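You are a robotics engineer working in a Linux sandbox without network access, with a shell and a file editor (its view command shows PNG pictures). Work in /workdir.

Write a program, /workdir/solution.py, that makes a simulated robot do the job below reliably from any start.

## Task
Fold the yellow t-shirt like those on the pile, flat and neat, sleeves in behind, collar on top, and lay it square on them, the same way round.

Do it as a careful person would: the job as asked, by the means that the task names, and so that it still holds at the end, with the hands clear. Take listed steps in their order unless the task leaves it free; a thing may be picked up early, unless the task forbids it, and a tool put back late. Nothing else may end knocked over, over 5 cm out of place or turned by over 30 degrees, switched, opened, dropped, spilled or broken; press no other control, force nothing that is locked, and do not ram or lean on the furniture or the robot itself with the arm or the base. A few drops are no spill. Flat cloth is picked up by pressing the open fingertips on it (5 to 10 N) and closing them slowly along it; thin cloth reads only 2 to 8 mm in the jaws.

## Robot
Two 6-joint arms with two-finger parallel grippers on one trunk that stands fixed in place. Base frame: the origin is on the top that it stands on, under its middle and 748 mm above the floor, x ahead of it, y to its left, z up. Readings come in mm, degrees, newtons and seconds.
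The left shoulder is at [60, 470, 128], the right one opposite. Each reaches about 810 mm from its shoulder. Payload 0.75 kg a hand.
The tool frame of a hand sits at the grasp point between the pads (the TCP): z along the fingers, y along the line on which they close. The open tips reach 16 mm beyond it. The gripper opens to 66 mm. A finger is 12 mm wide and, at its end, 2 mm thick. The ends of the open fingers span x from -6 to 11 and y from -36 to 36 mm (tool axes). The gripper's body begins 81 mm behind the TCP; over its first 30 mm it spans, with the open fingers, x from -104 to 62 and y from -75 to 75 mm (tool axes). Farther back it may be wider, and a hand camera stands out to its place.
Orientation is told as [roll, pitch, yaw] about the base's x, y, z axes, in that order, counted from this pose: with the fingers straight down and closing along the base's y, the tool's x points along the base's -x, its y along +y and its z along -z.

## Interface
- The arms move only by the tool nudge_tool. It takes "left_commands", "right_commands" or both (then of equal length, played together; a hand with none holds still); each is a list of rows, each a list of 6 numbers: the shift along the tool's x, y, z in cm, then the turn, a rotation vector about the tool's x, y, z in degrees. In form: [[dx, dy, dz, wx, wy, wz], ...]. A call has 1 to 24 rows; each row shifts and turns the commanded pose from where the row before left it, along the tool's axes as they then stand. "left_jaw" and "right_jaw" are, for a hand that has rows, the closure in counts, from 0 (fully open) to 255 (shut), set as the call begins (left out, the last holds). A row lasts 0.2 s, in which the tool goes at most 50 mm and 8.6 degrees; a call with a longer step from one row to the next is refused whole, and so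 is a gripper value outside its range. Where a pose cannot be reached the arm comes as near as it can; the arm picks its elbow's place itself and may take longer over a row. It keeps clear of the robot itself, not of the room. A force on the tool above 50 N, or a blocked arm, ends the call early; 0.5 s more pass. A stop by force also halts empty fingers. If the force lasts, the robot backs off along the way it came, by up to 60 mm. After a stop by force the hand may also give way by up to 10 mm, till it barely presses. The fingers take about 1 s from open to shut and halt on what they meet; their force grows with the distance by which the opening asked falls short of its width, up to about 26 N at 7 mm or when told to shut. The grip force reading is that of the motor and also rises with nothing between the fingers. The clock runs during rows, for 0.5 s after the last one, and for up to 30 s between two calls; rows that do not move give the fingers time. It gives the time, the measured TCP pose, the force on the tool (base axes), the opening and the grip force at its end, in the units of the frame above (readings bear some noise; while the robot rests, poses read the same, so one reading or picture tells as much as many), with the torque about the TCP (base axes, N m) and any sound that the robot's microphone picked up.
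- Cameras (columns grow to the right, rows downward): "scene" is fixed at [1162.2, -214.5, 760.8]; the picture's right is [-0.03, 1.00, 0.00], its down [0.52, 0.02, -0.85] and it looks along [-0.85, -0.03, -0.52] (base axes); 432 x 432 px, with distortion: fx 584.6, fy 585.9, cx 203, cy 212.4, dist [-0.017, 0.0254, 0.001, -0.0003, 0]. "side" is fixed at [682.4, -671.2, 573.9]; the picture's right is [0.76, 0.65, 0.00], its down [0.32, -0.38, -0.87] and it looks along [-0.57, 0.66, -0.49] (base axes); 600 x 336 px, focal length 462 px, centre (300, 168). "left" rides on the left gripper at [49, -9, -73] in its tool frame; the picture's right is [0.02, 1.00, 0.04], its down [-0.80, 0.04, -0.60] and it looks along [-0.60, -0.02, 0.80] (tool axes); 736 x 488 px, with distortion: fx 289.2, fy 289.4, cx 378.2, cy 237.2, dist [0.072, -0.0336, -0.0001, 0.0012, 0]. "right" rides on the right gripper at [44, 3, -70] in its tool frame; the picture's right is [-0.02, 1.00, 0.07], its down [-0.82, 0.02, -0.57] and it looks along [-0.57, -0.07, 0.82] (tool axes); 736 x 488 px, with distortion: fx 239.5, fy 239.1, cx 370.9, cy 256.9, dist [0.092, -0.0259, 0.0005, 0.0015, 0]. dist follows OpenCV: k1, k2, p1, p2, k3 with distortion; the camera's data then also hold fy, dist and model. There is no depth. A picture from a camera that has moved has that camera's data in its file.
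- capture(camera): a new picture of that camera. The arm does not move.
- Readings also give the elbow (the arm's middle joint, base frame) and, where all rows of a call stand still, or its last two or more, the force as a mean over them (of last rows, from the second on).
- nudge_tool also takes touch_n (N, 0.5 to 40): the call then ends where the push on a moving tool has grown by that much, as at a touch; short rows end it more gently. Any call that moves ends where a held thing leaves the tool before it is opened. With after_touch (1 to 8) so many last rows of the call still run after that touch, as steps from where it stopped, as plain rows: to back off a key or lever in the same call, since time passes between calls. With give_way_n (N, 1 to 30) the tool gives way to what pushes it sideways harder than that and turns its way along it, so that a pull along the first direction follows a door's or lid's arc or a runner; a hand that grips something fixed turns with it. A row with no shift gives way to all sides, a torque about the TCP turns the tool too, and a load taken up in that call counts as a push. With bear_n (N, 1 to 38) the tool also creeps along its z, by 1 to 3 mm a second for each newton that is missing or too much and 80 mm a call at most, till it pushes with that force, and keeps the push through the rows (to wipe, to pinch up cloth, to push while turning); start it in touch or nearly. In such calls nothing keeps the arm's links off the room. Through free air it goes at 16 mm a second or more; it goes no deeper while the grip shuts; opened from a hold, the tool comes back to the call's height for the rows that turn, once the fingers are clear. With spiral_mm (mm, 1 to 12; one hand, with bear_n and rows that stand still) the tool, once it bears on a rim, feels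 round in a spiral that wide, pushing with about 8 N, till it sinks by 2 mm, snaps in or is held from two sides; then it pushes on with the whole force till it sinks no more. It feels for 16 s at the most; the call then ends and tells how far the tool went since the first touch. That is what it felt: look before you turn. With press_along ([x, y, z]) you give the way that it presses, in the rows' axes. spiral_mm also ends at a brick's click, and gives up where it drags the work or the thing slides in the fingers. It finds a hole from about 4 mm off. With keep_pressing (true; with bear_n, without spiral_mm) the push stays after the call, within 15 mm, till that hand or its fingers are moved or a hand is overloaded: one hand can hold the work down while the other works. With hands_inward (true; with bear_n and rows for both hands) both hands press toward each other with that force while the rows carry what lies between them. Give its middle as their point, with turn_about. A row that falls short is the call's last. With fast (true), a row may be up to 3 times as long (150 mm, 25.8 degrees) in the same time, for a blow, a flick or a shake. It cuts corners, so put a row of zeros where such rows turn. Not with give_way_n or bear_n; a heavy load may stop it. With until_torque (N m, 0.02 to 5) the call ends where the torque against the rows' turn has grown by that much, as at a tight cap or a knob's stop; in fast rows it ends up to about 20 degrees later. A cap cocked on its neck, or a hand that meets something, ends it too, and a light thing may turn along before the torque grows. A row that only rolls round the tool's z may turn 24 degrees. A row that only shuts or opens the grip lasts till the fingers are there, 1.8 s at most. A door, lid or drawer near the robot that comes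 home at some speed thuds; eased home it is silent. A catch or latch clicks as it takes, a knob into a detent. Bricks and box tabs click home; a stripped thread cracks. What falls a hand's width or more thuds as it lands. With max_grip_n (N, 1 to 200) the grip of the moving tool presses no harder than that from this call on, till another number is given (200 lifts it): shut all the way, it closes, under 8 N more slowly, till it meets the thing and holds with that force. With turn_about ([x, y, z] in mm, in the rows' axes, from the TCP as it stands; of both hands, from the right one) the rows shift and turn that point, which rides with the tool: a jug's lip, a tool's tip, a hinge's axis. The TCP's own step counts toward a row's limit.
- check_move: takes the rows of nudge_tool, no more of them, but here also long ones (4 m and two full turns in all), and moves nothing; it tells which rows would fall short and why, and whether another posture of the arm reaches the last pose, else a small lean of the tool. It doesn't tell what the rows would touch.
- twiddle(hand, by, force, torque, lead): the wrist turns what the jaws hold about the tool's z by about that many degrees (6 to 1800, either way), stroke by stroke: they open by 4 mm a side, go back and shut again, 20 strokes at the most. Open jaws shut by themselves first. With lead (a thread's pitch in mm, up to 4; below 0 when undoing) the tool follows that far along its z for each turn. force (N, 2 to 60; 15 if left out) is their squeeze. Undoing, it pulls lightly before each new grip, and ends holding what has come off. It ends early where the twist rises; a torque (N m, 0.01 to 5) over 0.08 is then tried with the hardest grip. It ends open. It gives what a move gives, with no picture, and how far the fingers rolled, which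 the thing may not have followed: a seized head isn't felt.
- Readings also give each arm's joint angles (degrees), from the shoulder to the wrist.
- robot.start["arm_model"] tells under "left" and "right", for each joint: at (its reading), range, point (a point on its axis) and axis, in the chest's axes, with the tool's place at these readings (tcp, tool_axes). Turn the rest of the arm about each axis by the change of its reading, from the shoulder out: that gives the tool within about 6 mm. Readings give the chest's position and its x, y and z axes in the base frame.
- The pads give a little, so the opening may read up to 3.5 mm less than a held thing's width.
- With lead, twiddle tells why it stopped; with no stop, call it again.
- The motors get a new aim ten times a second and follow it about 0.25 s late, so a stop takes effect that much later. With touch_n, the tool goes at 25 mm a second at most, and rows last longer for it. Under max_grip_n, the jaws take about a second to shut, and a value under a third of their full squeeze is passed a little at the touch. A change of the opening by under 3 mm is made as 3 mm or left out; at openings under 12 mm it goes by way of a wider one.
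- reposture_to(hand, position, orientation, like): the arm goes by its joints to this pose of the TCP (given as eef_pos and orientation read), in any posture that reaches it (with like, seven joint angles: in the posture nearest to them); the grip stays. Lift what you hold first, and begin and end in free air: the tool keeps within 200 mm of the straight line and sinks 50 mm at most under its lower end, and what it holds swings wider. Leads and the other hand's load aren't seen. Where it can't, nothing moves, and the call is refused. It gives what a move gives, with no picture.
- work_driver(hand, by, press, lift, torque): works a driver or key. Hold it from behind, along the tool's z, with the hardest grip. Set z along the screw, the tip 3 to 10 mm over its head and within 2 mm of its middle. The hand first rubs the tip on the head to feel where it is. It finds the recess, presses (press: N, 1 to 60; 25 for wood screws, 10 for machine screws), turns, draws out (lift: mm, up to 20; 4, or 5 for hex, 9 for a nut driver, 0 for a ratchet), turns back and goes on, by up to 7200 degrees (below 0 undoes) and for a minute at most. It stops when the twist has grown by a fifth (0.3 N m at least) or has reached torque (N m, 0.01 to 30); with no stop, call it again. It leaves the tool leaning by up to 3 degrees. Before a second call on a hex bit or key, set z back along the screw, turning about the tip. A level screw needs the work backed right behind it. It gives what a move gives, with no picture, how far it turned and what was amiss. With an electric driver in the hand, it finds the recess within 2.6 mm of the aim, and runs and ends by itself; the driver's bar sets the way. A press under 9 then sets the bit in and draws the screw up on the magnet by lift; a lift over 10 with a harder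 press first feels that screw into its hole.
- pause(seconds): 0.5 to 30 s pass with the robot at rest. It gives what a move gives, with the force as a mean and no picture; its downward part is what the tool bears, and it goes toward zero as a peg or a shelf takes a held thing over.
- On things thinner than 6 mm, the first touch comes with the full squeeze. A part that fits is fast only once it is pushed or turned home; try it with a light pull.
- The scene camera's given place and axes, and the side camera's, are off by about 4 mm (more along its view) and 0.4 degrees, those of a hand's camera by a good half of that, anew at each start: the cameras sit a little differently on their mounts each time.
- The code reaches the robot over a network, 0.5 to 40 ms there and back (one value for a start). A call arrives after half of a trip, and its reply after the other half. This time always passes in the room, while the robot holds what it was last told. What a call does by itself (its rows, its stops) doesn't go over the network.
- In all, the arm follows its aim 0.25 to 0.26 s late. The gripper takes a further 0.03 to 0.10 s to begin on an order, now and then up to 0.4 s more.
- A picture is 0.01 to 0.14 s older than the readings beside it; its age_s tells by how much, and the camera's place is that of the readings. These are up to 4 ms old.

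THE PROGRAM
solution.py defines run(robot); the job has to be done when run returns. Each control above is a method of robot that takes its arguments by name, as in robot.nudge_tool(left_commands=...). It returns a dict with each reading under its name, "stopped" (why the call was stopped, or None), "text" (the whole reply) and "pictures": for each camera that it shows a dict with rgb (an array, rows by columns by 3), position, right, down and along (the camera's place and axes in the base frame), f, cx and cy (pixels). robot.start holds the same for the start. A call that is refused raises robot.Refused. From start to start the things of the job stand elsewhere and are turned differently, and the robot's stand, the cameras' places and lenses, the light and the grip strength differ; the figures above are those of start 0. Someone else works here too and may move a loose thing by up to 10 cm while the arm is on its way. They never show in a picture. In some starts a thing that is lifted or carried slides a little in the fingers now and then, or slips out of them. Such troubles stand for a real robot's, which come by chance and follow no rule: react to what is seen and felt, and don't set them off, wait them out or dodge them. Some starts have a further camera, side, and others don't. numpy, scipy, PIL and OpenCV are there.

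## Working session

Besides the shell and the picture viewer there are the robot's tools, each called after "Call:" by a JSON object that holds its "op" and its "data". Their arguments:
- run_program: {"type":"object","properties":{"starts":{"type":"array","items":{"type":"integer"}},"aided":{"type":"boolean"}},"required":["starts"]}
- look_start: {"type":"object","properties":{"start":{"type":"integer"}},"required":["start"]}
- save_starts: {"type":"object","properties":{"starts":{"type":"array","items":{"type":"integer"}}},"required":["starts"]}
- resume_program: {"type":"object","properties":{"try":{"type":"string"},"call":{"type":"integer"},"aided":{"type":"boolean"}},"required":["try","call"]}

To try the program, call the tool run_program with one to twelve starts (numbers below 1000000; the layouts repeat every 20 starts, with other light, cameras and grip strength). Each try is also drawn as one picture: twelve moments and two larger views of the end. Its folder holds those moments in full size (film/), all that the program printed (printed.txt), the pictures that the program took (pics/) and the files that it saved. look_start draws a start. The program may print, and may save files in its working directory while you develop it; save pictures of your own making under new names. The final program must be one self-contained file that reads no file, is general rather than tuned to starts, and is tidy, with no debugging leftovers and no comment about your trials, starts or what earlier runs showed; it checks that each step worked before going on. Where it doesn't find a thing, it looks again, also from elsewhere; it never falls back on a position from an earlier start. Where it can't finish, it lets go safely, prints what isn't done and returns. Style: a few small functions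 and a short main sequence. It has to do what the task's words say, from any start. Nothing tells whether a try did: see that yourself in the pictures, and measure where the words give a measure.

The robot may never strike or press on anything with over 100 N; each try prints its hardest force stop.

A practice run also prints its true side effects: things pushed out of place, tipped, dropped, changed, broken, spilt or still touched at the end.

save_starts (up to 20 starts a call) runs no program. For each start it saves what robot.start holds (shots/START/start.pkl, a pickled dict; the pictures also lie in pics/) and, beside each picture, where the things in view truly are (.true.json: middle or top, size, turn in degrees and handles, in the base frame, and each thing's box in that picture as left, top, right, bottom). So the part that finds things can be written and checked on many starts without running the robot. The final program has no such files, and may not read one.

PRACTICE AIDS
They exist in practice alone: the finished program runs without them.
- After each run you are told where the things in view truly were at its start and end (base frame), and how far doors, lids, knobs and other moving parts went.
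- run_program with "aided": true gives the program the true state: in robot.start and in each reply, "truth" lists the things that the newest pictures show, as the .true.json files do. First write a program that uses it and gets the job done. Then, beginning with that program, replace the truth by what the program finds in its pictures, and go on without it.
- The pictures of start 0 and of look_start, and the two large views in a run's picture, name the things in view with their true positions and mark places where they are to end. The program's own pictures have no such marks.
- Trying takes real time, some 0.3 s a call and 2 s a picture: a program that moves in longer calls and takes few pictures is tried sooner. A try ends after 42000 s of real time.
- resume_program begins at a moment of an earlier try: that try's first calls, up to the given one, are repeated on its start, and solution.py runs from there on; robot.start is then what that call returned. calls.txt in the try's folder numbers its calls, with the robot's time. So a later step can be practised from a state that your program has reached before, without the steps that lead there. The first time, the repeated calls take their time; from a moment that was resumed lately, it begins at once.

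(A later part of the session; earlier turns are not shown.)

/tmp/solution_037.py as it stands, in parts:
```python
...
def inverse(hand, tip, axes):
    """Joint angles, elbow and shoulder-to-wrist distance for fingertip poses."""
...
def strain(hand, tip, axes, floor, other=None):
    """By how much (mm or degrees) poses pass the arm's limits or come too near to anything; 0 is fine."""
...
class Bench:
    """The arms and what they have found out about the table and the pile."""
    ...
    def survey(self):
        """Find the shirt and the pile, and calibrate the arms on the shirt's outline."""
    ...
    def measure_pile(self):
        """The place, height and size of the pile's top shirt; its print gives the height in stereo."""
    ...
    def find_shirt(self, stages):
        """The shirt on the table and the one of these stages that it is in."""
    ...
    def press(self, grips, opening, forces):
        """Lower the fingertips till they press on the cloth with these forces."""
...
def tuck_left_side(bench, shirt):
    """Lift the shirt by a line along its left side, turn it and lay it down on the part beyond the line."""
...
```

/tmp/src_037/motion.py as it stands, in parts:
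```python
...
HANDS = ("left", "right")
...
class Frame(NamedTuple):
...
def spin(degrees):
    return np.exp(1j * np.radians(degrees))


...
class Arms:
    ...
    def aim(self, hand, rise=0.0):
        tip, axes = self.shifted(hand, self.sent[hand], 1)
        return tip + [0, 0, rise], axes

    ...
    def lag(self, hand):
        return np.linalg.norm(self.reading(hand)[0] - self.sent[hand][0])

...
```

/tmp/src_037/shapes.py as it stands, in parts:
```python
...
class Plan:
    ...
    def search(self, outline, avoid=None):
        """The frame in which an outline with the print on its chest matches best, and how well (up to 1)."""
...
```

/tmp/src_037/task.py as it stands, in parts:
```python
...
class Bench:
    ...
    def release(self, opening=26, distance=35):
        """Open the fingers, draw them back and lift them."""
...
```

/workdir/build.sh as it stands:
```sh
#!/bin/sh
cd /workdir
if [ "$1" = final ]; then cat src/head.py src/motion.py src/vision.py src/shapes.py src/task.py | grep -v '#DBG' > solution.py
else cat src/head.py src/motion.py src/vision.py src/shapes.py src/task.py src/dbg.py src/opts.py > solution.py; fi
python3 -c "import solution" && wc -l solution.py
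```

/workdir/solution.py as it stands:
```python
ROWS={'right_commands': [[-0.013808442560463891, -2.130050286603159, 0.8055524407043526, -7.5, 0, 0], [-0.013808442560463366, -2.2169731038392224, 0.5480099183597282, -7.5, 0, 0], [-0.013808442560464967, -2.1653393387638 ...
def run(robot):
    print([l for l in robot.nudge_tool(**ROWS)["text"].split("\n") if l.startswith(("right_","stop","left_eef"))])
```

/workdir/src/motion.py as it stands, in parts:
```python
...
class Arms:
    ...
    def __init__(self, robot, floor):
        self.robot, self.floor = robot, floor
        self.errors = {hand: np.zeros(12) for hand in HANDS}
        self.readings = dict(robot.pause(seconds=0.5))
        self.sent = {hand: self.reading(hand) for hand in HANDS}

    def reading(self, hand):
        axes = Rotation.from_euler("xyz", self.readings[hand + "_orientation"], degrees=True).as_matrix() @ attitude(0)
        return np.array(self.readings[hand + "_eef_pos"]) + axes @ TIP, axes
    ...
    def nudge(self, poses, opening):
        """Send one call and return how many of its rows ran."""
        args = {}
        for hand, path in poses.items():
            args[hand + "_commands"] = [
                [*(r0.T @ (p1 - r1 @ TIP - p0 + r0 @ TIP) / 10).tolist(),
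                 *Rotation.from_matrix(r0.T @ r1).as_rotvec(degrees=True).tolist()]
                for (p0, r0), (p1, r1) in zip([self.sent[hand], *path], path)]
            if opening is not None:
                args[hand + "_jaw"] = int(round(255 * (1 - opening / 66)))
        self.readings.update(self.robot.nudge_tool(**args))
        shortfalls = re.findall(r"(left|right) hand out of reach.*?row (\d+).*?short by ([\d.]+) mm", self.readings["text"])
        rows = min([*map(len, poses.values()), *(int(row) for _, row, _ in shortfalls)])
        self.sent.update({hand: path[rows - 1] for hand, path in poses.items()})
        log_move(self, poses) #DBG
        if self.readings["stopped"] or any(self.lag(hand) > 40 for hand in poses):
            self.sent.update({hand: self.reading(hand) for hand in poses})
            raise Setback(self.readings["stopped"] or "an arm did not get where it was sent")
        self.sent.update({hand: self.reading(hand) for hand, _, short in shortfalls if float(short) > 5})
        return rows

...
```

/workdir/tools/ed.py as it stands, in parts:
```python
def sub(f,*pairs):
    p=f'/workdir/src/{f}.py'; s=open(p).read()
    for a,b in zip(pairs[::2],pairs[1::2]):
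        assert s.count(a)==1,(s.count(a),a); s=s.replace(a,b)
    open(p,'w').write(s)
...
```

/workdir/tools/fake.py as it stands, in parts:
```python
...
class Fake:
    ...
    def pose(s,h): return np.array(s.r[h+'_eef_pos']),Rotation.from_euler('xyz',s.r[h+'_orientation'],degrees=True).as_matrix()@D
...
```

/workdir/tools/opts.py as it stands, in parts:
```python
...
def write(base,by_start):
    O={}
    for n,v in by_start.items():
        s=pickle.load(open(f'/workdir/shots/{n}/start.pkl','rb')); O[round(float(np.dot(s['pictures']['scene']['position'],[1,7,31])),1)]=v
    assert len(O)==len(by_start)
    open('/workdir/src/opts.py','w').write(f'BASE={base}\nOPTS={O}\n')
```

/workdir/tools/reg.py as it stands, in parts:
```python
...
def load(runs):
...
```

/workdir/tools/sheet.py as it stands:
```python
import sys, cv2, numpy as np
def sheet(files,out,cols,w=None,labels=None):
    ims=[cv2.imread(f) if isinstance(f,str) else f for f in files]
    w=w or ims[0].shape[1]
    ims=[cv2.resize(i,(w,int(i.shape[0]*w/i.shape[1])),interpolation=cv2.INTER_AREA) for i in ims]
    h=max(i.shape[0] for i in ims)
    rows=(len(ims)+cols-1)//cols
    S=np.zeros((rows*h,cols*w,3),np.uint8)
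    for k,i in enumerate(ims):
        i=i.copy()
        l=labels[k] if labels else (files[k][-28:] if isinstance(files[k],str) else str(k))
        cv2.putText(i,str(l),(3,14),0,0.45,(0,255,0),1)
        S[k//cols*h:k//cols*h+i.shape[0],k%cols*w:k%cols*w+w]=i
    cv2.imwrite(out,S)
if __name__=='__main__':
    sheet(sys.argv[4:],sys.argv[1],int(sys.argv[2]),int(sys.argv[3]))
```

```bash
cd /workdir && cat src/vision.py src/shapes.py; ls runs/037_start1106/pics | head -80 | tr '\n' ' '; cat runs/037_start1106/pics/000_left.json;  cat runs/037_start1106/pics/00[1-3]_left.json; cat tools/fake.py
```

```text
# ---------------------------------------------------------------- seeing

FINGER = np.array([[[13, 30, 19], [-8, 30, 19], [13, 40, 19]], [[22, 30, -75], [-18, 30, -75], [30, 85, -75]]], float)
ERROR_SIZES = np.array([1.0, 0.7, 0.8, 2.2, 1.6, 2.2, 2.5, 2.5, 3.0, 0.25, 0.25, 0.25])
CELL, CORNER, CELLS = 2.0, -150 - 700j, (500, 650)
EYE, GAZE = np.array([47.0, 0.0, -72.0]), np.array([-0.29, 0.0, 0.957])


def balanced(rgb, fingers):
    """The colour planes without the camera's cast, which shows on the dark grey fingers."""
    rgb = cv2.GaussianBlur(rgb.astype(np.float32), (0, 0), 0.8)
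    light = rgb[fingers].sum(1)
    grey = rgb[fingers][light <= np.median(light)].mean(0) + 4
    return cv2.split(rgb * grey[1] / grey + 6)


def yellow_and_dark(red, green, blue, visible):
    """Where a picture has the colour of its yellowest large patch, and where it is too dark to tell."""
    yellowness, redness = np.log(green / blue), np.log(red / green)
    sure = (redness > -0.15) & (redness < yellowness - 0.05) & (green > 45) & visible
    sure &= yellowness > np.clip(0.7 * np.percentile(yellowness * sure, 99), 0.25, 0.5)
    level, tint, bright = np.median([yellowness[sure], redness[sure], green[sure]], 1) if sure.any() else (0.9, 0.2, 100)
    yellow = yellowness - 1.5 * np.maximum(redness - tint, 0) > 0.5 * level
    yellow &= (redness > tint - 0.35) & (green > 0.25 * bright)
    return yellow, (green < 0.3 * bright) & ~yellow


class View:
    """A picture of a hand's camera, sorted into yellow cloth (1), hidden (0) and anything else (-1)."""

    def __init__(self, hand, picture, tip, axes):
        self.hand, self.joints = hand, inverse(hand, tip, axes)[0]
        self.place = axes.T @ (picture["position"] - tip)
        self.facing = axes.T @ np.transpose([picture["right"], picture["down"], picture["along"]])
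        self.lens = np.array([[picture["f"], 0, picture["cx"]], [0, picture.get("fy", picture["f"]), picture["cy"]], [0, 0, 1]])
        self.bend = np.array(picture.get("dist", np.zeros(5)), float)
        hidden = self.fingers(picture["rgb"].shape[:2])
        red, green, blue = balanced(picture["rgb"], hidden > 0)
        yellow, dark = yellow_and_dark(red, green, blue, hidden == 0)
        hidden |= cv2.dilate(cv2.erode(dark.astype(np.uint8), np.ones((9, 9))), np.ones((15, 15)))
        self.label = np.pad(np.where(hidden, 0, np.where(yellow, 1, -1))[2:-2, 2:-2], 2).astype(np.float32)
        self.glow = green - blue

    def fingers(self, shape):
        """The part of the picture that the open fingers may cover."""
        mask = np.zeros(shape, np.uint8)
        for side in (1, -1):
            finger = np.linspace(*FINGER * [1, side, 1], 30).reshape(-1, 3) - TIP
            spots = self.pixels((finger - self.place) @ self.facing, bent=False)
            cv2.fillConvexPoly(mask, cv2.convexHull(spots[np.isfinite(spots[:, 0])].astype(np.int32)), 1)
        return mask

    def pixels(self, points, bent=True):
        """Picture places of points in the camera's frame; NaN where they are out of its sight."""
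        x, y = np.moveaxis(points[..., :2] / np.where(points[..., 2:] > 1, points[..., 2:], np.nan), -1, 0)
        if bent:
            k1, k2, p1, p2, k3 = self.bend
            r = x * x + y * y
            gain = np.where((r < 4) & (3 * k1 * r + 5 * k2 * r * r > -0.6), 1 + r * (k1 + r * (k2 + r * k3)), np.nan)
            x, y = x * gain + 2 * p1 * x * y + p2 * (r + 2 * x * x), y * gain + 2 * p2 * x * y + p1 * (r + 2 * y * y)
        return np.stack([x, y], -1) * self.lens.diagonal()[:2] + self.lens[:2, 2]

    def pose(self, errors):
        """Where the camera truly stood, given the errors of the joints and of the camera's mount."""
        error = errors[self.hand]
        tip, axes = forward(self.hand, self.joints + error[:6])
        mount = Rotation.from_rotvec(error[9:], degrees=True).as_matrix()
        return tip + axes @ (self.place + error[6:9]), axes @ mount @ self.facing

    def labels(self, errors, points):
        eye, axes = self.pose(errors)
        spots = np.nan_to_num(self.pixels((points - eye) @ axes), nan=-9).astype(np.float32)
        return cv2.remap(self.label, spots, None, cv2.INTER_LINEAR)

    def edge_rays(self):
        """Pairs of rays, in the camera's frame, through points on the cloth's edges and a step along them."""
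        pairs = [np.zeros((1, 2, 2))]
        blind = cv2.dilate((self.label == 0).astype(np.uint8), np.ones((9, 9)))
        for line in cv2.findContours((self.label > 0).astype(np.uint8), cv2.RETR_EXTERNAL, cv2.CHAIN_APPROX_NONE)[0]:
            if cv2.contourArea(line) > 600:
                line = line[:, 0]
                along = ndimage.gaussian_filter1d(line.astype(float), 3, axis=0, order=1, mode="wrap")
                along /= np.linalg.norm(along, axis=1, keepdims=True) + 1e-9
                across, steps = along[:, ::-1] * [1, -1], np.arange(-3, 3.5, 0.5)
                slope = np.diff(sample(self.glow.T, line + steps[:, None, None] * across), axis=0) ** 2 + 1e-9
                exact = line + across * ((steps[1:] - 0.25) @ slope / slope.sum(0))[:, None]
                pairs.append(np.stack([exact, exact + along], 1)[blind[line[:, 1], line[:, 0]] == 0][::3])
        pairs = np.concatenate(pairs)
        flat = cv2.undistortPointsIter(pairs.reshape(-1, 1, 2), self.lens, self.bend, None, None, (3, 30, 1e-6))
        flat = flat.reshape(-1, 2, 2)[1:]
        return np.insert(flat[(flat[:, 0] ** 2).sum(1) < 2], 2, 1, axis=2)


def sample(image, points):
    return ndimage.map_coordinates(image, np.moveaxis(points, -1, 0), order=1, mode="nearest")


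def calibrate(views, belongs):
    """Joint and camera errors and the cloth's height that make its edges agree in all views, and their misfit."""
    sizes = np.r_[ERROR_SIZES, ERROR_SIZES, 8.0]
    rays, state = [view.edge_rays() for view in views], np.zeros(25)

    def unpack(values):
        return dict(zip(HANDS, np.split((values * sizes)[:24], 2))), values[24] * sizes[24]

    def ground(values):
        errors, height = unpack(values)
        cast = [(eye, pairs @ axes.T) for pairs, (eye, axes) in zip(rays, (view.pose(errors) for view in views))]
        return [eye[:2] + ray[..., :2] * (height - eye[2]) / np.minimum(ray[..., 2:], -1e-3) for eye, ray in cast]

    rays = [pairs[belongs(spots[:, 0] @ [1, 1j])] for pairs, spots in zip(rays, ground(state))]
    owner = np.repeat(np.arange(len(views)), [len(pairs) for pairs in rays])
    for slack in (30, 20, 12, 8, 5, 3, 2, 1.5, 1, 1, 1):
        spots, ahead = np.moveaxis(np.concatenate(ground(state)), 1, 0)
        normals = (ahead - spots)[:, ::-1] * [1, -1] / np.linalg.norm(ahead - spots, axis=1, keepdims=True)
        moves = np.stack([np.concatenate(ground(state + step))[:, 0] - spots for step in np.eye(25) / 100], -1) * 100
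        keys, rows, gaps = np.c_[spots, (10 + 2 * slack) * normals], [], []
        for k in np.unique(owner):
            distance, nearest = cKDTree(keys[owner == k]).query(keys)
            i = np.flatnonzero((owner != k) & (distance < 5 + 2.5 * slack))
            j = np.flatnonzero(owner == k)[nearest[i]]
            rows.append(np.einsum("na,nab->nb", normals[j], moves[i] - moves[j]))
            gaps.append((normals[j] * (spots[i] - spots[j])).sum(1))
        rows, gaps = np.concatenate(rows), np.concatenate(gaps)
        weighted = rows.T * 0.3 / len(views) / (slack ** 2 + gaps ** 2)
        state -= np.linalg.solve(weighted @ rows + np.eye(25), weighted @ gaps + state)
    return *unpack(state), np.median(abs(gaps))


LEFT_HALF = np.array([0, 151j, 230 + 151j, 218 + 187j, 299 + 238j, 358 + 138j, 384 + 70j, 398 + 50j, 388 + 25j, 385])
SHIRT = np.r_[LEFT_HALF, LEFT_HALF[-2::-1].conj()]
PRINT = np.array([232 + 45j, 245 + 60j, 290 + 10j, 312 - 10j, 280 - 35j, 232 - 52j])
NECK, MIDDLE = 385, 200


def trimmed(left=np.inf, right=np.inf, below=0.0):
    """The shirt's outline with its sides or its lower part folded away."""
    return np.maximum(SHIRT.real, below) + 1j * np.clip(SHIRT.imag, -right, left)


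FOLDED = trimmed(84, 84, 207)


def border(outline):
    """Points along an outline and their outward normals."""
    sides = [(a, b, int(abs(b - a) / 8)) for a, b in zip(outline, outline[1:]) if abs(b - a) > 14]
    return (np.concatenate([a + (b - a) * (np.arange(n) + 0.5) / n for a, b, n in sides]),
            np.concatenate([[1j * (b - a) / abs(b - a)] * n for a, b, n in sides]))


def beyond(corners, spots):
    """How far spots lie outside the convex hull of the corners (negative inside)."""
    faces = ConvexHull(xyz(corners)[:, :2]).equations
    return (xyz(spots, 1.0) @ faces.T).max(-1)


class Plan:
    """Several views merged into a plan of the table at one height: cloth 1, unseen 0, else -1."""

    def __init__(self, views, errors, height):
        spots = CORNER + CELL * (np.arange(CELLS[0])[:, None] + 1j * np.arange(CELLS[1]))
        labels = np.array([view.labels(errors, xyz(spots, height)) for view in views])
        self.cells = np.sign(np.where(labels < 0, 1.6 * labels, labels).sum(0))
        self.dbg = views, errors, height #DBG

    def cloth(self, spots):
        return sample(self.cells, xyz((spots - CORNER) / CELL)[..., :2])

    def edge(self, frame, points, normals, reach):
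        """How far along its normal the cloth's edge lies from each point of a frame; NaN where none is seen."""
        steps = np.arange(-reach, reach + 1.0)[:, None]
        values = self.cloth(frame.at(points + steps * normals))
        crossing = (values[1:-2] > 0) & (values[2:-1] <= 0) & (values[3:] < 0)
        nearest = np.argmin(np.where(crossing, abs(steps[1:-2]), np.inf), 0)
        return np.where(crossing.any(0), nearest + 1.5 - reach, np.nan)

    def search(self, outline, avoid=None):
        """The frame in which an outline with the print on its chest matches best, and how well (up to 1)."""
        coarse = cv2.resize(self.cells, None, fx=0.2, fy=0.2, interpolation=cv2.INTER_AREA)
        spots = CORNER + CELL * (2 + 2j + 5 * (np.arange(len(coarse))[:, None] + 1j * np.arange(coarse.shape[1])))
        if avoid is not None:
            coarse[beyond(avoid, spots) < 0] = -1
        middle, found = (outline.real.min() + NECK) / 2, []
        for angle in range(-180, 180, 8):
            body, mark = (cv2.fillPoly(np.zeros((71, 71), np.float32), [np.int32(
                1.6 * xyz(spin(angle) * (corners - middle))[:, 1::-1] + 560)], 1, shift=4) for corners in (outline, PRINT))
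            kernel = 2 * body - cv2.dilate(body, np.ones((7, 7))) - 2.5 * mark
            scores = cv2.filter2D(coarse, -1, kernel / abs(kernel).sum(), borderType=cv2.BORDER_CONSTANT)
            found.append((scores.max(), angle, spots.flat[scores.argmax()] - spin(angle) * middle))
        score, angle, origin = max(found)
        return self.fit(Frame(origin, angle), *border(outline)), score

    def fit(self, frame, points, normals, slacks=(15, 10, 6, 4, 3)):
        """The frame, moved so that these points of it lie on the cloth's edges."""
        slopes = np.c_[normals.real, normals.imag, (1j * (points - points.mean()) / normals).real / 100]
        for slack in slacks:
            gaps = self.edge(frame, points, normals, 10 + 2 * slack)
            weighted = slopes.T * np.nan_to_num(1 / (1 + (gaps / slack) ** 2))
            x, y, turn = np.linalg.solve(weighted @ slopes + 0.2 * np.eye(3), weighted @ np.nan_to_num(gaps))
            angle = frame.angle + np.degrees(turn / 100)
            frame = Frame(frame.at(points.mean() + x + 1j * y) - spin(angle) * points.mean(), angle)
        return frame

    def fit_near(self, frame, outline, spot):
        """The frame of the cloth round one spot of an outline, which a rumple may have pulled aside."""
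        points, normals = border(outline)
        near = abs(points - spot) < 170
        points, normals = points[near], normals[near]
        x, y, turn = combinations(np.arange(-66, 67, 6), np.arange(-66, 67, 6), np.arange(-32, 33, 4))
        origins, angles = frame.at(spot + x + 1j * y - spin(turn) * spot), frame.angle + turn
        inside, outside = (self.cloth(Frame(origins, angles).at((points + step * normals)[:, None])) for step in (-6, 6))
        best = np.argmax(np.average(inside - outside, 0, np.exp(-abs(points - spot) / 200))
                         - np.hypot(x, y) / 250 - abs(turn) / 250)
        return self.fit(Frame(origins[best], angles[best]), points, normals, (6, 4, 3, 3))


def viewpoint(hand, target, floor, offset, wrist, distance):
    """A reachable pose whose camera looks at the target from about that offset and distance."""
    yaw, tilt, roll, far = combinations(np.arange(0, 360, 15), np.arange(-45, 31, 7.5), np.arange(-37.5, 38, 7.5),
                                        distance - np.arange(0, 121, 40))
    axes = attitude(yaw, tilt, roll)
    eye = target - far[:, None] * (axes @ GAZE)
    tip = eye + axes @ (TIP - EYE)
    cost = (np.linalg.norm((eye - target - xyz(offset))[:, :2], axis=1) + 1.2 * (distance - far)
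            + 2 * abs(inverse(hand, tip, axes)[0][:, 5] - wrist)
            + 100 * (strain(hand, tip, axes, floor) + np.maximum(170 - tip[:, 2], 0) + np.maximum(130 - tip[:, 0], 0)))
    return tip[cost.argmin()], axes[cost.argmin()]


000_left.json 000_left.png 000_right.json 000_right.png 000_scene.json 000_scene.png 000_side.json 000_side.png 003_left.json 003_left.png 007_left.json 007_left.png 011_right.json 011_right.png 015_right.json 015_right.png 018_right.json 018_right.png 020_right.json 020_right.png 023_right.json 023_right.png 026_right.json 026_right.png 030_left.json 030_left.png 032_left.json 032_left.png 035_left.json 035_left.png 037_left.json 037_left.png 040_left.json 040_left.png 042_left.json 042_left.png 045_left.json 045_left.png 049_right.json 049_right.png 053_right.json 053_right.png 056_right.json 056_right.png 058_right.json 058_right.png 062_left.json 062_left.png 063_right.json 063_right.png 078_right.json 078_right.png 082_right.json 082_right.png 084_right.json 084_right.png 086_right.json 086_right.png 089_left.json 089_left.png 091_left.json 091_left.png 095_right.json 095_right.png 099_right.json 099_right.png 101_right.json 101_right.png 103_right.json 103_right.png 106_left.json 106_left.png 108_left.json 108_left.png 112_right.json 112_right.png 115_right.json 115_right.png 118_right.json 118_right.png {"position": [352.8, 469.2, 343.5], "right": [0.0195, 0.9975, 0.0683], "down": [0.8441, -0.053, 0.5336], "along": [0.5358, 0.0472, -0.843], "f": 237.3, "cx": 377.7, "cy": 236.2, "fy": 237.6, "dist": [0.0659, -0.0192, 0.0003, -0.0002, 0], "model": "radial", "age_s": 0.036}{"position": [272.6, 276.8, 505.5], "right": [-0.8448, 0.5315, -0.0628], "down": [0.5118, 0.8366, 0.1953], "along": [0.1564, 0.1329, -0.9787], "f": 237.3, "cx": 377.7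, "cy": 236.2, "fy": 237.6, "dist": [0.0659, -0.0192, 0.0003, -0.0002, 0], "model": "radial", "age_s": 0.05}"""kinematic dry run with drawn pictures; the cloth follows the hands ideally"""
import sys,os,pickle,json,numpy as np,cv2,time
sys.path.insert(0,'/workdir'); import solution as S
from scipy.spatial.transform import Rotation
D=np.diag([-1.,1,-1])
import glob
def truth(n):
    T={}
    for f in glob.glob(f'/workdir/shots/{n%20}/pics/*.true.json'):
        for t in json.load(open(f))['things']:
            if t['name'] not in T or t['centre'][2]>T[t['name']]['centre'][2]: T[t['name']]=t
    return T['yellow t-shirt'],T['folded yellow t-shirt']
class Fake:
    class Refused(Exception): pass
    def __init__(s,n):
        s.start=pickle.load(open(f'/workdir/shots/{n}/start.pkl','rb')); s.r=dict(s.start); s.r['text']=''
        T,P=truth(n); c=lambda v:complex(*v[:2]); oc=[c(v) for v in T['own_corners']]; N=c(T['neck'])
        a0,b0,a1,b1=(oc[1],N,-151j,385) if n%20==10 else (oc[0],N,151j,385) if n%20==13 else (oc[0],oc[1],151j,-151j)
        ang=np.angle((b0-a0)/(b1-a1),deg=True); s.f=S.Frame(a0-S.spin(ang)*a1,ang); s.z=P['centre'][2]-49
        s.p=S.Frame(c(P['centre'])-303*S.spin(P['yaw']+90),P['yaw']+90); s.lim=[999,999,0]; s.cut={7:(280+145j,90),8:(250+115j,68),18:(250+118j,68),10:(80+70j,135)}.get(n%20); s.held=None; s.sz=s.z
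        s.mount={}
        for h in S.HANDS:
            p,R=s.pose(h); k=s.start['pictures'][h]; s.mount[h]=R.T@(k['position']-p),R.T@np.array([k['right'],k['down'],k['along']]).T
    def pose(s,h): return np.array(s.r[h+'_eef_pos']),Rotation.from_euler('xyz',s.r[h+'_orientation'],degrees=True).as_matrix()@D
    def tip(s,h): p,R=s.pose(h); return p+R@S.TIP
    def shape(s):
        o=S.trimmed(*s.lim)
        if s.cut:
            o=np.concatenate([np.linspace(a,b,8) for a,b in zip(o,o[1:])]); F=S.Frame(*s.cut); l=F.local(o); o=o[l.real<=0]; o=np.r_[o,o[:1]]
        return o
    def pause(s,seconds): return s.r
    def capture(s,camera):
        if camera not in S.HANDS: return dict(s.r)
        k=dict(s.start['pictures'][camera]); p,R=s.pose(camera); e=p+R@s.mount[camera][0]; A=R@s.mount[camera][1]
        k.update(position=e,right=A[:,0],down=A[:,1],along=A[:,2],dist=np.zeros(5)); im=np.zeros((488,736,3),np.uint8); im[:]=(90,100,120)
        for f,o,z in ((s.p,S.FOLDED,s.z+57),(s.f,s.shape(),s.sz)):
            for o,col in ((o,(190,140,40)),(np.r_[S.PRINT,S.PRINT[:1]],(110,70,55))):
                o=np.concatenate([np.linspace(a,b,20) for a,b in zip(o,o[1:])]); q=(S.xyz(f.at(o),z)-e)@A; q=q[q[:,2]>5]
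                if len(q)>2: cv2.fillPoly(im,[np.int32(16*(q[:,:2]/q[:,2:]*[k['f'],k['fy']]+[k['cx'],k['cy']]))],col,shift=4)
        k['rgb']=im; return dict(s.r,pictures={camera:k})
    def nudge_tool(s,**k):
        t=[complex(*s.tip(h)[:2]) for h in S.HANDS]
        if k.get('left_jaw')==193: s.cut=None
        if k.get("right_jaw")==255 and not s.held: s.held=[s.f.local(x) for x in t]; s.high=0
        elif s.held and k.get('right_jaw',255)<255:
            a,b=s.held; ang=np.angle((t[1]-t[0])/(b-a),deg=True); s.f=S.Frame(t[0]-S.spin(ang)*a,ang); s.held=None
            if s.high>100:
                pass
                if abs(a-b)<200: s.lim[2]=a.real+10; s.sz=s.z+80
                else: s.lim[int(a.imag<0)]=max(82,abs(a.imag)-8)
        for h in S.HANDS:
            p,R=s.pose(h)
            for r in k.get(h+'_commands',[]):
                assert np.linalg.norm(r[:3])<=5 and np.linalg.norm(r[3:])<=8.6,r
                p=p+R@r[:3]*10; R=R@Rotation.from_rotvec(r[3:],degrees=True).as_matrix(); n=len(k[h+'_commands']); s.high=max(getattr(s,'high',0),p[2])
            s.r[h+'_eef_pos']=p; s.r[h+'_orientation']=Rotation.from_matrix(R@D).as_euler('xyz',degrees=True)
            s.r[h+'_force']=[0,0,10. if s.tip(h)[2]<s.z+4 else 0]
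            if h+'_jaw' in k: s.r[h+'_grip_width']=max(6,round(66*(1-k[h+'_jaw']/255)))
        s.r['clock']=round(s.r['clock']+.5+.2*n,1); return s.r
if __name__=='__main__':
    for n in sys.argv[1:]:
        os.system(f'rm -rf /tmp/fake{n}; mkdir /tmp/fake{n}'); os.chdir(f'/tmp/fake{n}'); t=time.time(); f=Fake(int(n)); S.run(f); print(n,'clock',f.r['clock'],'cpu',round(time.time()-t))
```

```bash
cd /workdir && cp /tmp/solution_037.py solution.py && cat > tools/replay1106.py <<'EOF'
import sys,json,glob,pickle,numpy as np
sys.path.insert(0,'/workdir'); sys.path.insert(0,'/workdir/tools')
from fake import *
from PIL import Image
np.set_printoptions(suppress=True,precision=2,linewidth=200)
L=pickle.load(open('runs/040_start1106/calls.pkl','rb'))
class Rep(Fake):
    def __init__(s):
        s.r=dict(L[0][3]); s.r['text']=''; s.mount={}; s.n=1; s.z=-3; s.held=[1]; s.log=[]
        for h in S.HANDS:
            o=[o for n,k,a,o in L if k=='capture' and a['camera']==h][0]; s0=dict(s.r); s.r=dict(o)
            k=json.load(open(sorted(glob.glob(f'runs/040_start1106/pics/*_{h}.json'))[1])); p,R=s.pose(h); s.r=s0
            s.mount[h]=R.T@(k['position']-p),R.T@np.array([k['right'],k['down'],k['along']]).T
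        s.pics=[f for f in sorted(glob.glob('runs/037_start1106/pics/*.png')) if '/000' not in f]
    def capture(s,camera):
        s.n+=1; f=s.pics.pop(0); assert camera in f
        k=json.load(open(f[:-3]+'json')); k['rgb']=np.array(Image.open(f).convert('RGB')); k['position']=np.array(k['position'])
        R=np.array([k['right'],k['down'],k['along']]).T@s.mount[camera][1].T; p=k['position']-R@s.mount[camera][0]
        B.arms.readings[camera+'_eef_pos']=p; B.arms.readings[camera+'_orientation']=Rotation.from_matrix(R@D).as_euler('xyz',degrees=True)
        return dict(pictures={camera:k})
    def nudge_tool(s,**k):
        s.n+=1; s.log.append((s.n,k)); return Fake.nudge_tool(s,**{a:b for a,b in k.items() if 'jaw' not in a})
r=Rep(); B=S.Bench(r); B.survey(); B.measure_pile(); sh=B.find_shirt({0}); print(B.arms.errors,B.table)
B.pinch=lambda g,*a:B.press(g,54,(12,12)); B.release=lambda:0
c=B.carry
def carry(p,step):
    for (t,R),(tl,Rl) in zip(p['right'],p['left']): print(t.round(),S.inverse('right',t,R)[0].round(),Rotation.from_matrix(R@D).as_euler('xyz',degrees=True).round(),S.strain('right',t,R,B.floor).round(), tl.round(), S.inverse('left',tl,Rl)[0].round())
    c(p,step)
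B.carry=carry
S.tuck_left_side(B,sh)
n,k=r.log[-1]; print(n); print(np.c_[k['right_commands'],k['left_commands']])
open('/tmp/rows55.py','w').write('ROWS=%r\ndef run(robot):\n    print([l for l in robot.nudge_tool(**ROWS)["text"].split("\\n") if l.startswith(("right_","stop","left_eef"))])\n'%k)
EOF
OMP_NUM_THREADS=1 python3 tools/replay1106.py && cp /tmp/rows55.py solution.py
```

```text
Traceback (most recent call last):
  File "/workdir/tools/replay1106.py", line 23, in <module>
    r=Rep(); B=S.Bench(r); B.survey(); B.measure_pile(); sh=B.find_shirt({0}); print(B.arms.errors,B.table)
  File "/workdir/tools/replay1106.py", line 12, in __init__
    k=json.load(open(sorted(glob.glob(f'runs/040_start1106/pics/*_{h}.json'))[1])); p,R=s.pose(h); s.r=s0
                                                                                        ~~~~~~^^^
  File "/workdir/tools/fake.py", line 24, in pose
    def pose(s,h): return np.array(s.r[h+'_eef_pos']),Rotation.from_euler('xyz',s.r[h+'_orientation'],degrees=True).as_matrix()@D
                                   ~~~^^^^^^^^^^^^^^
KeyError: 'left_eef_pos'
```

```bash
cd /workdir && sed -i "s/o=\[o for n,k,a,o in L if k=='capture' and a\['camera'\]==h\]\[0\]/o=[L[n-2][3] for n,k,a,o in L if k=='capture' and a['camera']==h][0]/" tools/replay1106.py && OMP_NUM_THREADS=1 python3 tools/replay1106.py && cp /tmp/rows55.py solution.py
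```

```text
{'left': array([-1.6 , -0.06,  0.14,  3.03, -2.26,  0.67,  2.  , -0.27,  0.15, -0.23, -0.03,  0.01]), 'right': array([-0.25, -0.35,  0.02,  0.59,  0.47, -1.32,  1.12,  1.72,  1.85, -0.52, -0.22, -0.03])} -2.3598427012134846
[ 445. -114.   40.] [  43.   38.   66.    0.   76. -141.] [   0.    0. -176.] 0.0 [ 123. -136.   40.] [-88.  50.  46.  13.  73. -76.]
[ 447. -123.   78.] [  42.   35.   64.    0.   81. -142.] [   0.    0. -176.] 0.0 [ 122. -145.   78.] [-88.  53.  32.  12.  83. -73.]
[ 449. -142.  114.] [  40.   32.   63.    0.   86. -141.] [   0.    0. -179.] 0.0 [ 121. -146.  114.] [-87.  43.  45.   9.  73. -71.]
[ 450. -161.  151.] [  39.   28.   61.    0.   91. -139.] [  0.  -0. 178.] 0.0 [ 122. -148.  151.] [-87.  44.  35.   7.  80. -66.]
[ 450. -179.  188.] [  37.   26.   58.    0.   96. -138.] [  0.   0. 175.] 0.0 [ 123. -149.  188.] [-85.  38.  43.   2.  73. -62.]
[ 449. -198.  224.] [  35.   25.   53.    0.  102. -136.] [  0.  -0. 172.] 0.0 [ 125. -150.  224.] [-82.  33.  46.  -5.  68. -57.]
[ 449. -217.  261.] [  33.   25.   46.    0.  110. -135.] [  0.  -0. 168.] 0.0 [ 127. -151.  261.] [-81.  38.  29.  -7.  80. -55.]
[ 447. -236.  298.] [  31.   27.   35.    0.  119. -134.] [  0.  -0. 165.] 0.0 [ 130. -152.  298.] [-79.  37.  28. -14.  78. -51.]
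[ 416. -256.  303.] [  31.   15.   51.    0.  113. -122.] [  0.   0. 154.] 0.0 [ 122. -110.  303.] [-78.  32.  31. -16.  87. -39.]
[ 378. -272.  308.] [  32.    6.   64.    0.  110. -110.] [  0.   0. 142.] 0.0 [120. -70. 308.] [-78.  29.  33. -15.  95. -27.]
[ 335. -285.  313.] [ 34.  -2.  73.   0. 109. -96.] [  0.   0. 130.] 0.0 [123. -35. 313.] [-78.  25.  37. -12. 100. -14.]
[ 287. -293.  318.] [ 38. -10.  81.   0. 109. -80.] [  0.   0. 119.] 0.0 [131.  -4. 318.] [-78.  20.  43.  -8. 102.  -0.]
[ 237. -294.  323.] [ 45. -17.  86.   0. 111. -61.] [  0.   0. 107.] 0.0 [142.  20. 323.] [-78.  15.  50.  -4. 101.  14.]
[ 184. -289.  328.] [ 56. -22.  89.   0. 113. -39.] [ 0.  0. 95.] 0.0 [155.  38. 328.] [-74.  13.  51.  -8. 103.  28.]
[ 131. -278.  333.] [ 70. -24.  90.   0. 114. -13.] [ 0.  0. 83.] 0.0 [168.  49. 333.] [-70.  14.  49. -11. 106.  42.]
[  78. -259.  338.] [ 85. -22.  88.  -0. 115.  13.] [ 0.  0. 72.] 0.0 [181.  53. 338.] [-68.  17.  43. -14. 112.  54.]
[  28. -234.  343.] [ 97. -17.  82.  -0. 115.  37.] [ 0.  0. 60.] 0.0 [192.  50. 343.] [-67.  15.  46. -13. 108.  69.]
[   4. -220.  325.] [102. -15.  84.  -0. 111.  42.] [ 0.  0. 60.] 0.0 [168.  64. 325.] [-68.  14.  51. -15. 110.  66.]
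[ -20. -207.  307.] [106. -13.  86.  -0. 107.  46.] [ 0.  0. 60.] 0.0 [144.  78. 307.] [-71.   7.  64. -14. 103.  65.]
[   0. -218.  275.] [ 98. -21. 100.   6.  97.  39.] [ 7.  0. 60.] 0.0 [164.  66. 275.] [-67.  15.  60. -17. 107.  67.]
[  20. -230.  243.] [ 94. -24. 108.   6.  92.  34.] [ 7.  0. 60.] 0.0 [184.  55. 243.] [-66.  17.  62. -17. 103.  70.]
[  40. -241.  211.] [ 82. -29. 119.  14.  85.  21.] [15.  0. 60.] 0.0 [204.  43. 211.] [-64.  21.  63. -17.  99.  73.]
[  60. -253.  180.] [ 76. -30. 126.  15.  81.  14.] [15.  0. 60.] 0.0 [224.  32. 180.] [-62.  25.  63. -16.  96.  75.]
[  80. -264.  148.] [ 61. -31. 134.  23.  77.  -4.] [23.  0. 60.] 0.0 [244.  20. 148.] [-61.  29.  62. -16.  93.  78.]
[ 106. -279.  119.] [ 52. -28. 138.  23.  75. -15.] [23.  0. 60.] 0.0 [270.   5. 119.] [-59.  36.  55. -16.  93.  80.]
[ 132. -294.   91.] [ 37. -21. 141.  28.  74. -35.] [30.  0. 60.] 0.0 [296. -10.  91.] [-58.  44.  47. -16.  94.  81.]
[ 158. -309.   62.] [ 24.  -9. 141.  31.  75. -51.] [38. -0. 60.] 0.0 [323. -25.  62.] [-56.  55.  32. -16.  99.  81.]
[ 185. -325.   34.] [ 19.  -1. 140.  29.  71. -58.] [38. -0. 60.] 0.0 [349. -40.  34.] [-55.  55.  37. -15.  87.  85.]
[ 213. -341.   23.] [ 14.   4. 135.  26.  71. -62.] [38. -0. 60.] 0.0 [377. -57.  23.] [-54.  56.  37. -15.  79.  89.]
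[ 242. -358.   12.] [  9.  10. 131.  24.  72. -65.] [38. -0. 60.] 0.0 [406. -73.  12.] [-53.  58.  36. -15.  71.  92.]
53
[[ 0.   -2.05  0.78 -3.76  0.19  0.    0.84  1.66  0.94 -0.03 -0.02  0.04]
 [ 0.   -2.09  0.65 -3.76  0.19  0.    0.84  1.66  0.94 -0.03 -0.02  0.04]
 [-0.01 -2.11  0.52 -3.78  0.17 -0.01  0.86  1.64  0.94 -0.01  0.01  0.11]
 [-0.01 -2.14  0.39 -3.78  0.17 -0.01  0.86  1.64  0.94 -0.01  0.01  0.11]
 [-0.03 -2.06  0.24 -0.03  0.03 -0.02  0.83  1.56  1.   -3.68 -0.11  0.83]
 [-0.03 -2.06  0.23 -0.03  0.03 -0.02  0.86  1.48  1.1  -3.68 -0.11  0.83]
 [-0.02 -1.65 -0.55 -0.02  0.02 -0.    0.68  1.49  0.34 -3.66 -0.07  0.94]
 [-0.02 -1.65 -0.55 -0.02  0.02 -0.    0.71  1.45  0.44 -3.66 -0.07  0.94]
 [-0.02 -1.65 -0.55 -0.01  0.01 -0.    0.75  1.41  0.53 -3.66 -0.07  0.95]
 [-0.02 -1.65 -0.55 -0.01  0.01 -0.    0.77  1.36  0.63 -3.66 -0.07  0.95]]
```

Call:
{"op": "resume_program", "data": {"try": "037_start1106", "call": 54, "aided": true}}

```text
start 1106: the program ran to its end; ended at 134 s after 1 calls; force stops 0; side effects: child tee is still touched; picture: runs/044_start1106/film.png
truly, at the start (base frame, mm): yellow t-shirt middle [303.0, -195.0, -1.0], its own corners (two of the hem, then the upper outer ends) [[90.0, -56.0, -1.0], [106.0, -356.0, -1.0], [416.0, -420.0, 0.0], [391.0, 40.0, 0.0]], the middle of its top edge [483.0, -186.0, -1.0], 100% lying open; folded yellow t-shirt middle [245.0, 167.0, 48.0], turned 73.0 degrees; folded yellow t-shirt middle [246.0, 164.0, 27.0], turned 74.0 degrees; folded yellow t-shirt middle [253.0, 168.0, 7.0], turned 71.0 degrees
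truly, at the end (base frame, mm): yellow t-shirt middle [238.0, -182.0, 4.0], its own corners (two of the hem, then the upper outer ends) [[391.0, -32.0, 0.0], [234.0, 53.0, 4.0], [15.0, -176.0, 3.0], [167.0, -260.0, -1.0]], the middle of its top edge [182.0, -354.0, 0.0], 75% lying open; folded yellow t-shirt middle [246.0, 164.0, 27.0], turned 74.0 degrees; folded yellow t-shirt middle [253.0, 168.0, 7.0], turned 71.0 degrees; folded yellow t-shirt middle [245.0, 167.0, 48.0], turned 73.0 degrees
['left_eef_pos: [399.3, -62.6, 23.6]', 'right_eef_pos: [253.1, -359.5, 23.0]', 'right_orientation: [37.0, 0.9, 59.4]', 'right_force: [-2.7, 1.9, 0.7]', 'right_moment: [0.04, -0.01, -0.05]', 'right_grip_width: 3.2', 'right_grasp_force: 30.7', 'right_joint angles: [9.8, 10.0, 0.0, 130.3, 23.6, 71.6, -63.4]', 'right_elbow: [169.1, -451.1, 413.1]']
```

```bash
cd /workdir && cat tools/ed.py && python3 - <<'EOF'
exec(open('tools/ed.py').read())
sub('motion','''        self.sent = {hand: self.reading(hand) for hand in HANDS}

    def reading''','''        self.sent = {hand: self.reading(hand) for hand in HANDS}
        self.jolt = None

    def reading''')
sub('motion','''        """Send one call and return how many of its rows ran."""
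        args = {}
''','''        """Send one call and return how many of its rows ran.

        After a stop by force the next call feels its way on slowly, and gives up if it meets anything.
        """
        args = {"touch_n": 22} if self.jolt else {}
''')
sub('motion','''        if self.readings["stopped"] or any(self.lag(hand) > 40 for hand in poses):
            self.sent.update({hand: self.reading(hand) for hand in poses})
''','''        self.jolt = not self.jolt and re.search(r"row (\\d+).*passed its limit", self.readings["stopped"] or "")
        if self.readings["stopped"] or any(self.lag(hand) > 40 for hand in poses):
            self.sent.update({hand: self.reading(hand) for hand in poses})
            if self.jolt:
                return max(0, int(self.jolt[1]) - 3)
''')
EOF
./build.sh final && cat >> solution.py <<'EOF'

def run(robot):
    B=Bench(robot); B.table=-2.4; B.pile=Frame(245+167j-303*spin(163),163); B.pile_top=58
    B.arms.errors={'left': np.array([-1.6 , -0.06,  0.14,  3.03, -2.26,  0.67,  2.  , -0.27,  0.15, -0.23, -0.03,  0.01]), 'right': np.array([-0.25, -0.35,  0.02,  0.59,  0.47, -1.32,  1.12,  1.72,  1.85, -0.52, -0.22, -0.03])}
    print(robot.start['stopped'], re.search(r"row (\d+).*passed its limit", robot.start["stopped"] or ""))
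    B.arms.jolt=True
    R={h:B.arms.aim(h)[1] for h in HANDS}
    B.carry({'left':[(np.array(p,float),R['left']) for p in ([323,-25,62],[349,-40,34],[377,-57,23],[406,-73,12])],'right':[(np.array(p,float),R['right']) for p in ([158,-309,62],[185,-325,34],[213,-341,23],[242,-358,12])]},35)
    print(B.arms.readings['text'], B.arms.jolt, [B.arms.lag(h) for h in HANDS])
    B.release()
EOF
```

```text
def sub(f,*pairs):
    p=f'/workdir/src/{f}.py'; s=open(p).read()
    for a,b in zip(pairs[::2],pairs[1::2]):
        assert s.count(a)==1,(s.count(a),a); s=s.replace(a,b)
    open(p,'w').write(s)
def block(f,start,end,new):
    p=f'/workdir/src/{f}.py'; s=open(p).read(); assert s.count(start)==1,start; i=s.index(start); j=s.index(end,i+1) if end else len(s)
    open(p,'w').write(s[:i]+new+s[j:])
1002 solution.py
```

Call:
{"op": "resume_program", "data": {"try": "037_start1106", "call": 55, "aided": true}}

```text
start 1106: the program ran to its end; ended at 143 s after 4 calls; force stops 1, the hardest at 57 N; side effects: none; picture: runs/045_start1106/film.png
truly, at the start (base frame, mm): yellow t-shirt middle [303.0, -195.0, -1.0], its own corners (two of the hem, then the upper outer ends) [[90.0, -56.0, -1.0], [106.0, -356.0, -1.0], [416.0, -420.0, 0.0], [391.0, 40.0, 0.0]], the middle of its top edge [483.0, -186.0, -1.0], 100% lying open; folded yellow t-shirt middle [245.0, 167.0, 48.0], turned 73.0 degrees; folded yellow t-shirt middle [246.0, 164.0, 27.0], turned 74.0 degrees; folded yellow t-shirt middle [253.0, 168.0, 7.0], turned 71.0 degrees
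truly, at the end (base frame, mm): yellow t-shirt middle [223.0, -150.0, 3.0], its own corners (two of the hem, then the upper outer ends) [[393.0, -12.0, -2.0], [196.0, 73.0, -2.0], [6.0, -184.0, 3.0], [164.0, -241.0, -1.0]], the middle of its top edge [203.0, -324.0, -1.0], 72% lying open; folded yellow t-shirt middle [245.0, 167.0, 48.0], turned 73.0 degrees; folded yellow t-shirt middle [246.0, 164.0, 27.0], turned 74.0 degrees; folded yellow t-shirt middle [253.0, 168.0, 7.0], turned 71.0 degrees
stopped in row 6 (right hand): the force on the tool passed its limit at 57 N (the readings are from after the stop); the commanded pose is now the measured one <re.Match object; span=(11, 69), match='row 6 (right hand): the force on the tool passed >
clock: 140.3
left_eef_pos: [342.7, -15.0, 36.6]
left_orientation: [-13.3, -17.2, -138.4]
left_force: [-2.6, -6.4, 0.2]
left_moment: [0.0, 0.1, 0.04]
left_grip_width: 4.2
left_grasp_force: 6.8
left_joint angles: [53.5, 69.3, 0.0, 12.2, 19.0, 109.7, -82.3]
left_elbow: [238.9, 227.2, 178.1]
right_eef_pos: [249.5, -350.5, 27.3]
right_orientation: [39.3, -0.4, 60.0]
right_force: [-1.7, 6.9, 0.5]
right_moment: [0.1, -0.07, -0.13]
right_grip_width: 3.4
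right_grasp_force: 30.9
right_joint angles: [10.5, 10.3, 0.0, 130.0, 25.7, 73.2, -64.7]
right_elbow: [170.0, -450.0, 413.0]
left joints allow a turn about the tool's z of: [90.0, -250.0]
right joints allow a turn about the tool's z of: [240.0, -110.0]
chest position: [-0.2, -0.1, 128.0]
chest axes: [[1.0, 0.0, 0.0], [0.0, 1.0, 0.0], [0.0, 0.0, 1.0]]
stops so far: 1, the hardest at 57 N False [np.float64(28.837186859513015), np.float64(13.264304652891656)]
```

```bash
cd /workdir && ./build.sh final && cp solution.py /tmp/solution_046.py && rm -rf /tmp/src_046 && cp -r src /tmp/src_046 && OMP_NUM_THREADS=1 python3 tools/fake.py 6 && cat tools/final.py
```

```text
1002 solution.py
6 clock 250.9 cpu 20
"""rectify the last pile views of final-build runs; measure the outline in the frame of the pile as seen before"""
import sys,glob,re,os,json,cv2,numpy as np
sys.path.insert(0,'/workdir'); sys.path.insert(0,'/workdir/tools')
import solution as S
from sheet import sheet
from segcmp import pic,TIP,AX
from fake import truth
from scipy import ndimage
def view(f):
    v=S.View('left',pic(f),TIP,AX); k=json.load(open(f[:-4]+'.json'))
    v.pose=lambda e:(np.array(k['position']),np.array([k['right'],k['down'],k['along']]).T); v.bgr=cv2.imread(f); return v
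def warp(v,P):
    eye,ax=v.pose(0); uv=np.nan_to_num(v.pixels((P-eye)@ax),nan=-9).astype(np.float32); im=cv2.remap(v.bgr,uv,None,2)
    return np.clip(im*(215/np.percentile(im.max(2),92)),0,255).astype(np.uint8)
ims=[];L=[]
for d in [d for r in sys.argv[1].split(',') for d in sorted(glob.glob(f'/workdir/runs/{r}_*'),key=lambda d:int(d.split('start')[1]))]:
    n=int(d.split('start')[1])
    if sys.argv[2:] and str(n) not in sys.argv[2:]: continue
    fs=[f for f in sorted(glob.glob(d+'/pics/*.png')) if f.endswith(('left.png','right.png'))]
    if os.path.exists(d+'/log.txt'): fs=fs[:-4]
    last=max(i for i,f in enumerate(fs) if f.endswith('right.png'))
    if len(fs)-last<4: print(n,'no end views'); continue
    b,a=view(fs[last-3]),view(fs[-2]); z=truth(n)[1]['centre'][2]
    pb=S.Plan([b],0,z+4); P=truth(n)[1]; c=complex(*P['centre'][:2])
    g=S.CORNER+S.CELL*(np.arange(S.CELLS[0])[:,None]+1j*np.arange(S.CELLS[1])); pb.cells[abs(g-c)>230]=-1
    F=pb.search(S.FOLDED)[0]; pa=S.Plan([a],0,z+22)
    Lc=np.arange(135,-135,-.5)[:,None]+1j*np.arange(135,-135,-.5); W=F.at(Lc+303)
    m=ndimage.binary_fill_holes(pa.cloth(W)>0); lb,_=ndimage.label(m); m=lb==lb[270,270]; q=Lc[m]
    e=[q.real.max(),q.real.min(),q.imag.max(),q.imag.min()]; w=m.sum(1)/2; rows=np.flatnonzero(w)
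    print(n,'size %d x %d'%(e[2]-e[3],e[0]-e[1]),'edges vs box: collar %+d fold %+d left %+d right %+d'%(e[0]-99.5,-e[1]-99.5,e[2]-90,-e[3]-90),'widths',w[rows[[70,len(rows)//2,-50]]],'fill %.2f'%(m.sum()/4/(e[2]-e[3])/(e[0]-e[1])),open(d+'/printed.txt').read().strip().replace('\n',' | '))
    im=warp(a,S.xyz(W,z+22)); cv2.rectangle(im,(90,71),(450,469),(0,0,255),2)
    s=[]
    for f in (fs[-3],fs[-1]):
        v=view(f); eye,_=v.pose(0); dd=S.xyz(F.at(303),z+10)-eye; r=np.cross(dd,[0,0,1]); r/=np.linalg.norm(r); u=np.cross(dd,r); u/=np.linalg.norm(u); t=np.arange(-150,150,.6)
        s.append(cv2.resize(warp(v,eye+dd+t[None,:,None]*r+t[50:-50,None,None]*u),(160,125),interpolation=cv2.INTER_AREA))
    ims.append(np.hstack([cv2.resize(im,(250,250),interpolation=cv2.INTER_AREA),np.vstack(s)])); L.append(str(n))
sheet(ims,'/workdir/view/b.png',min(4,len(ims)),410,L)
```

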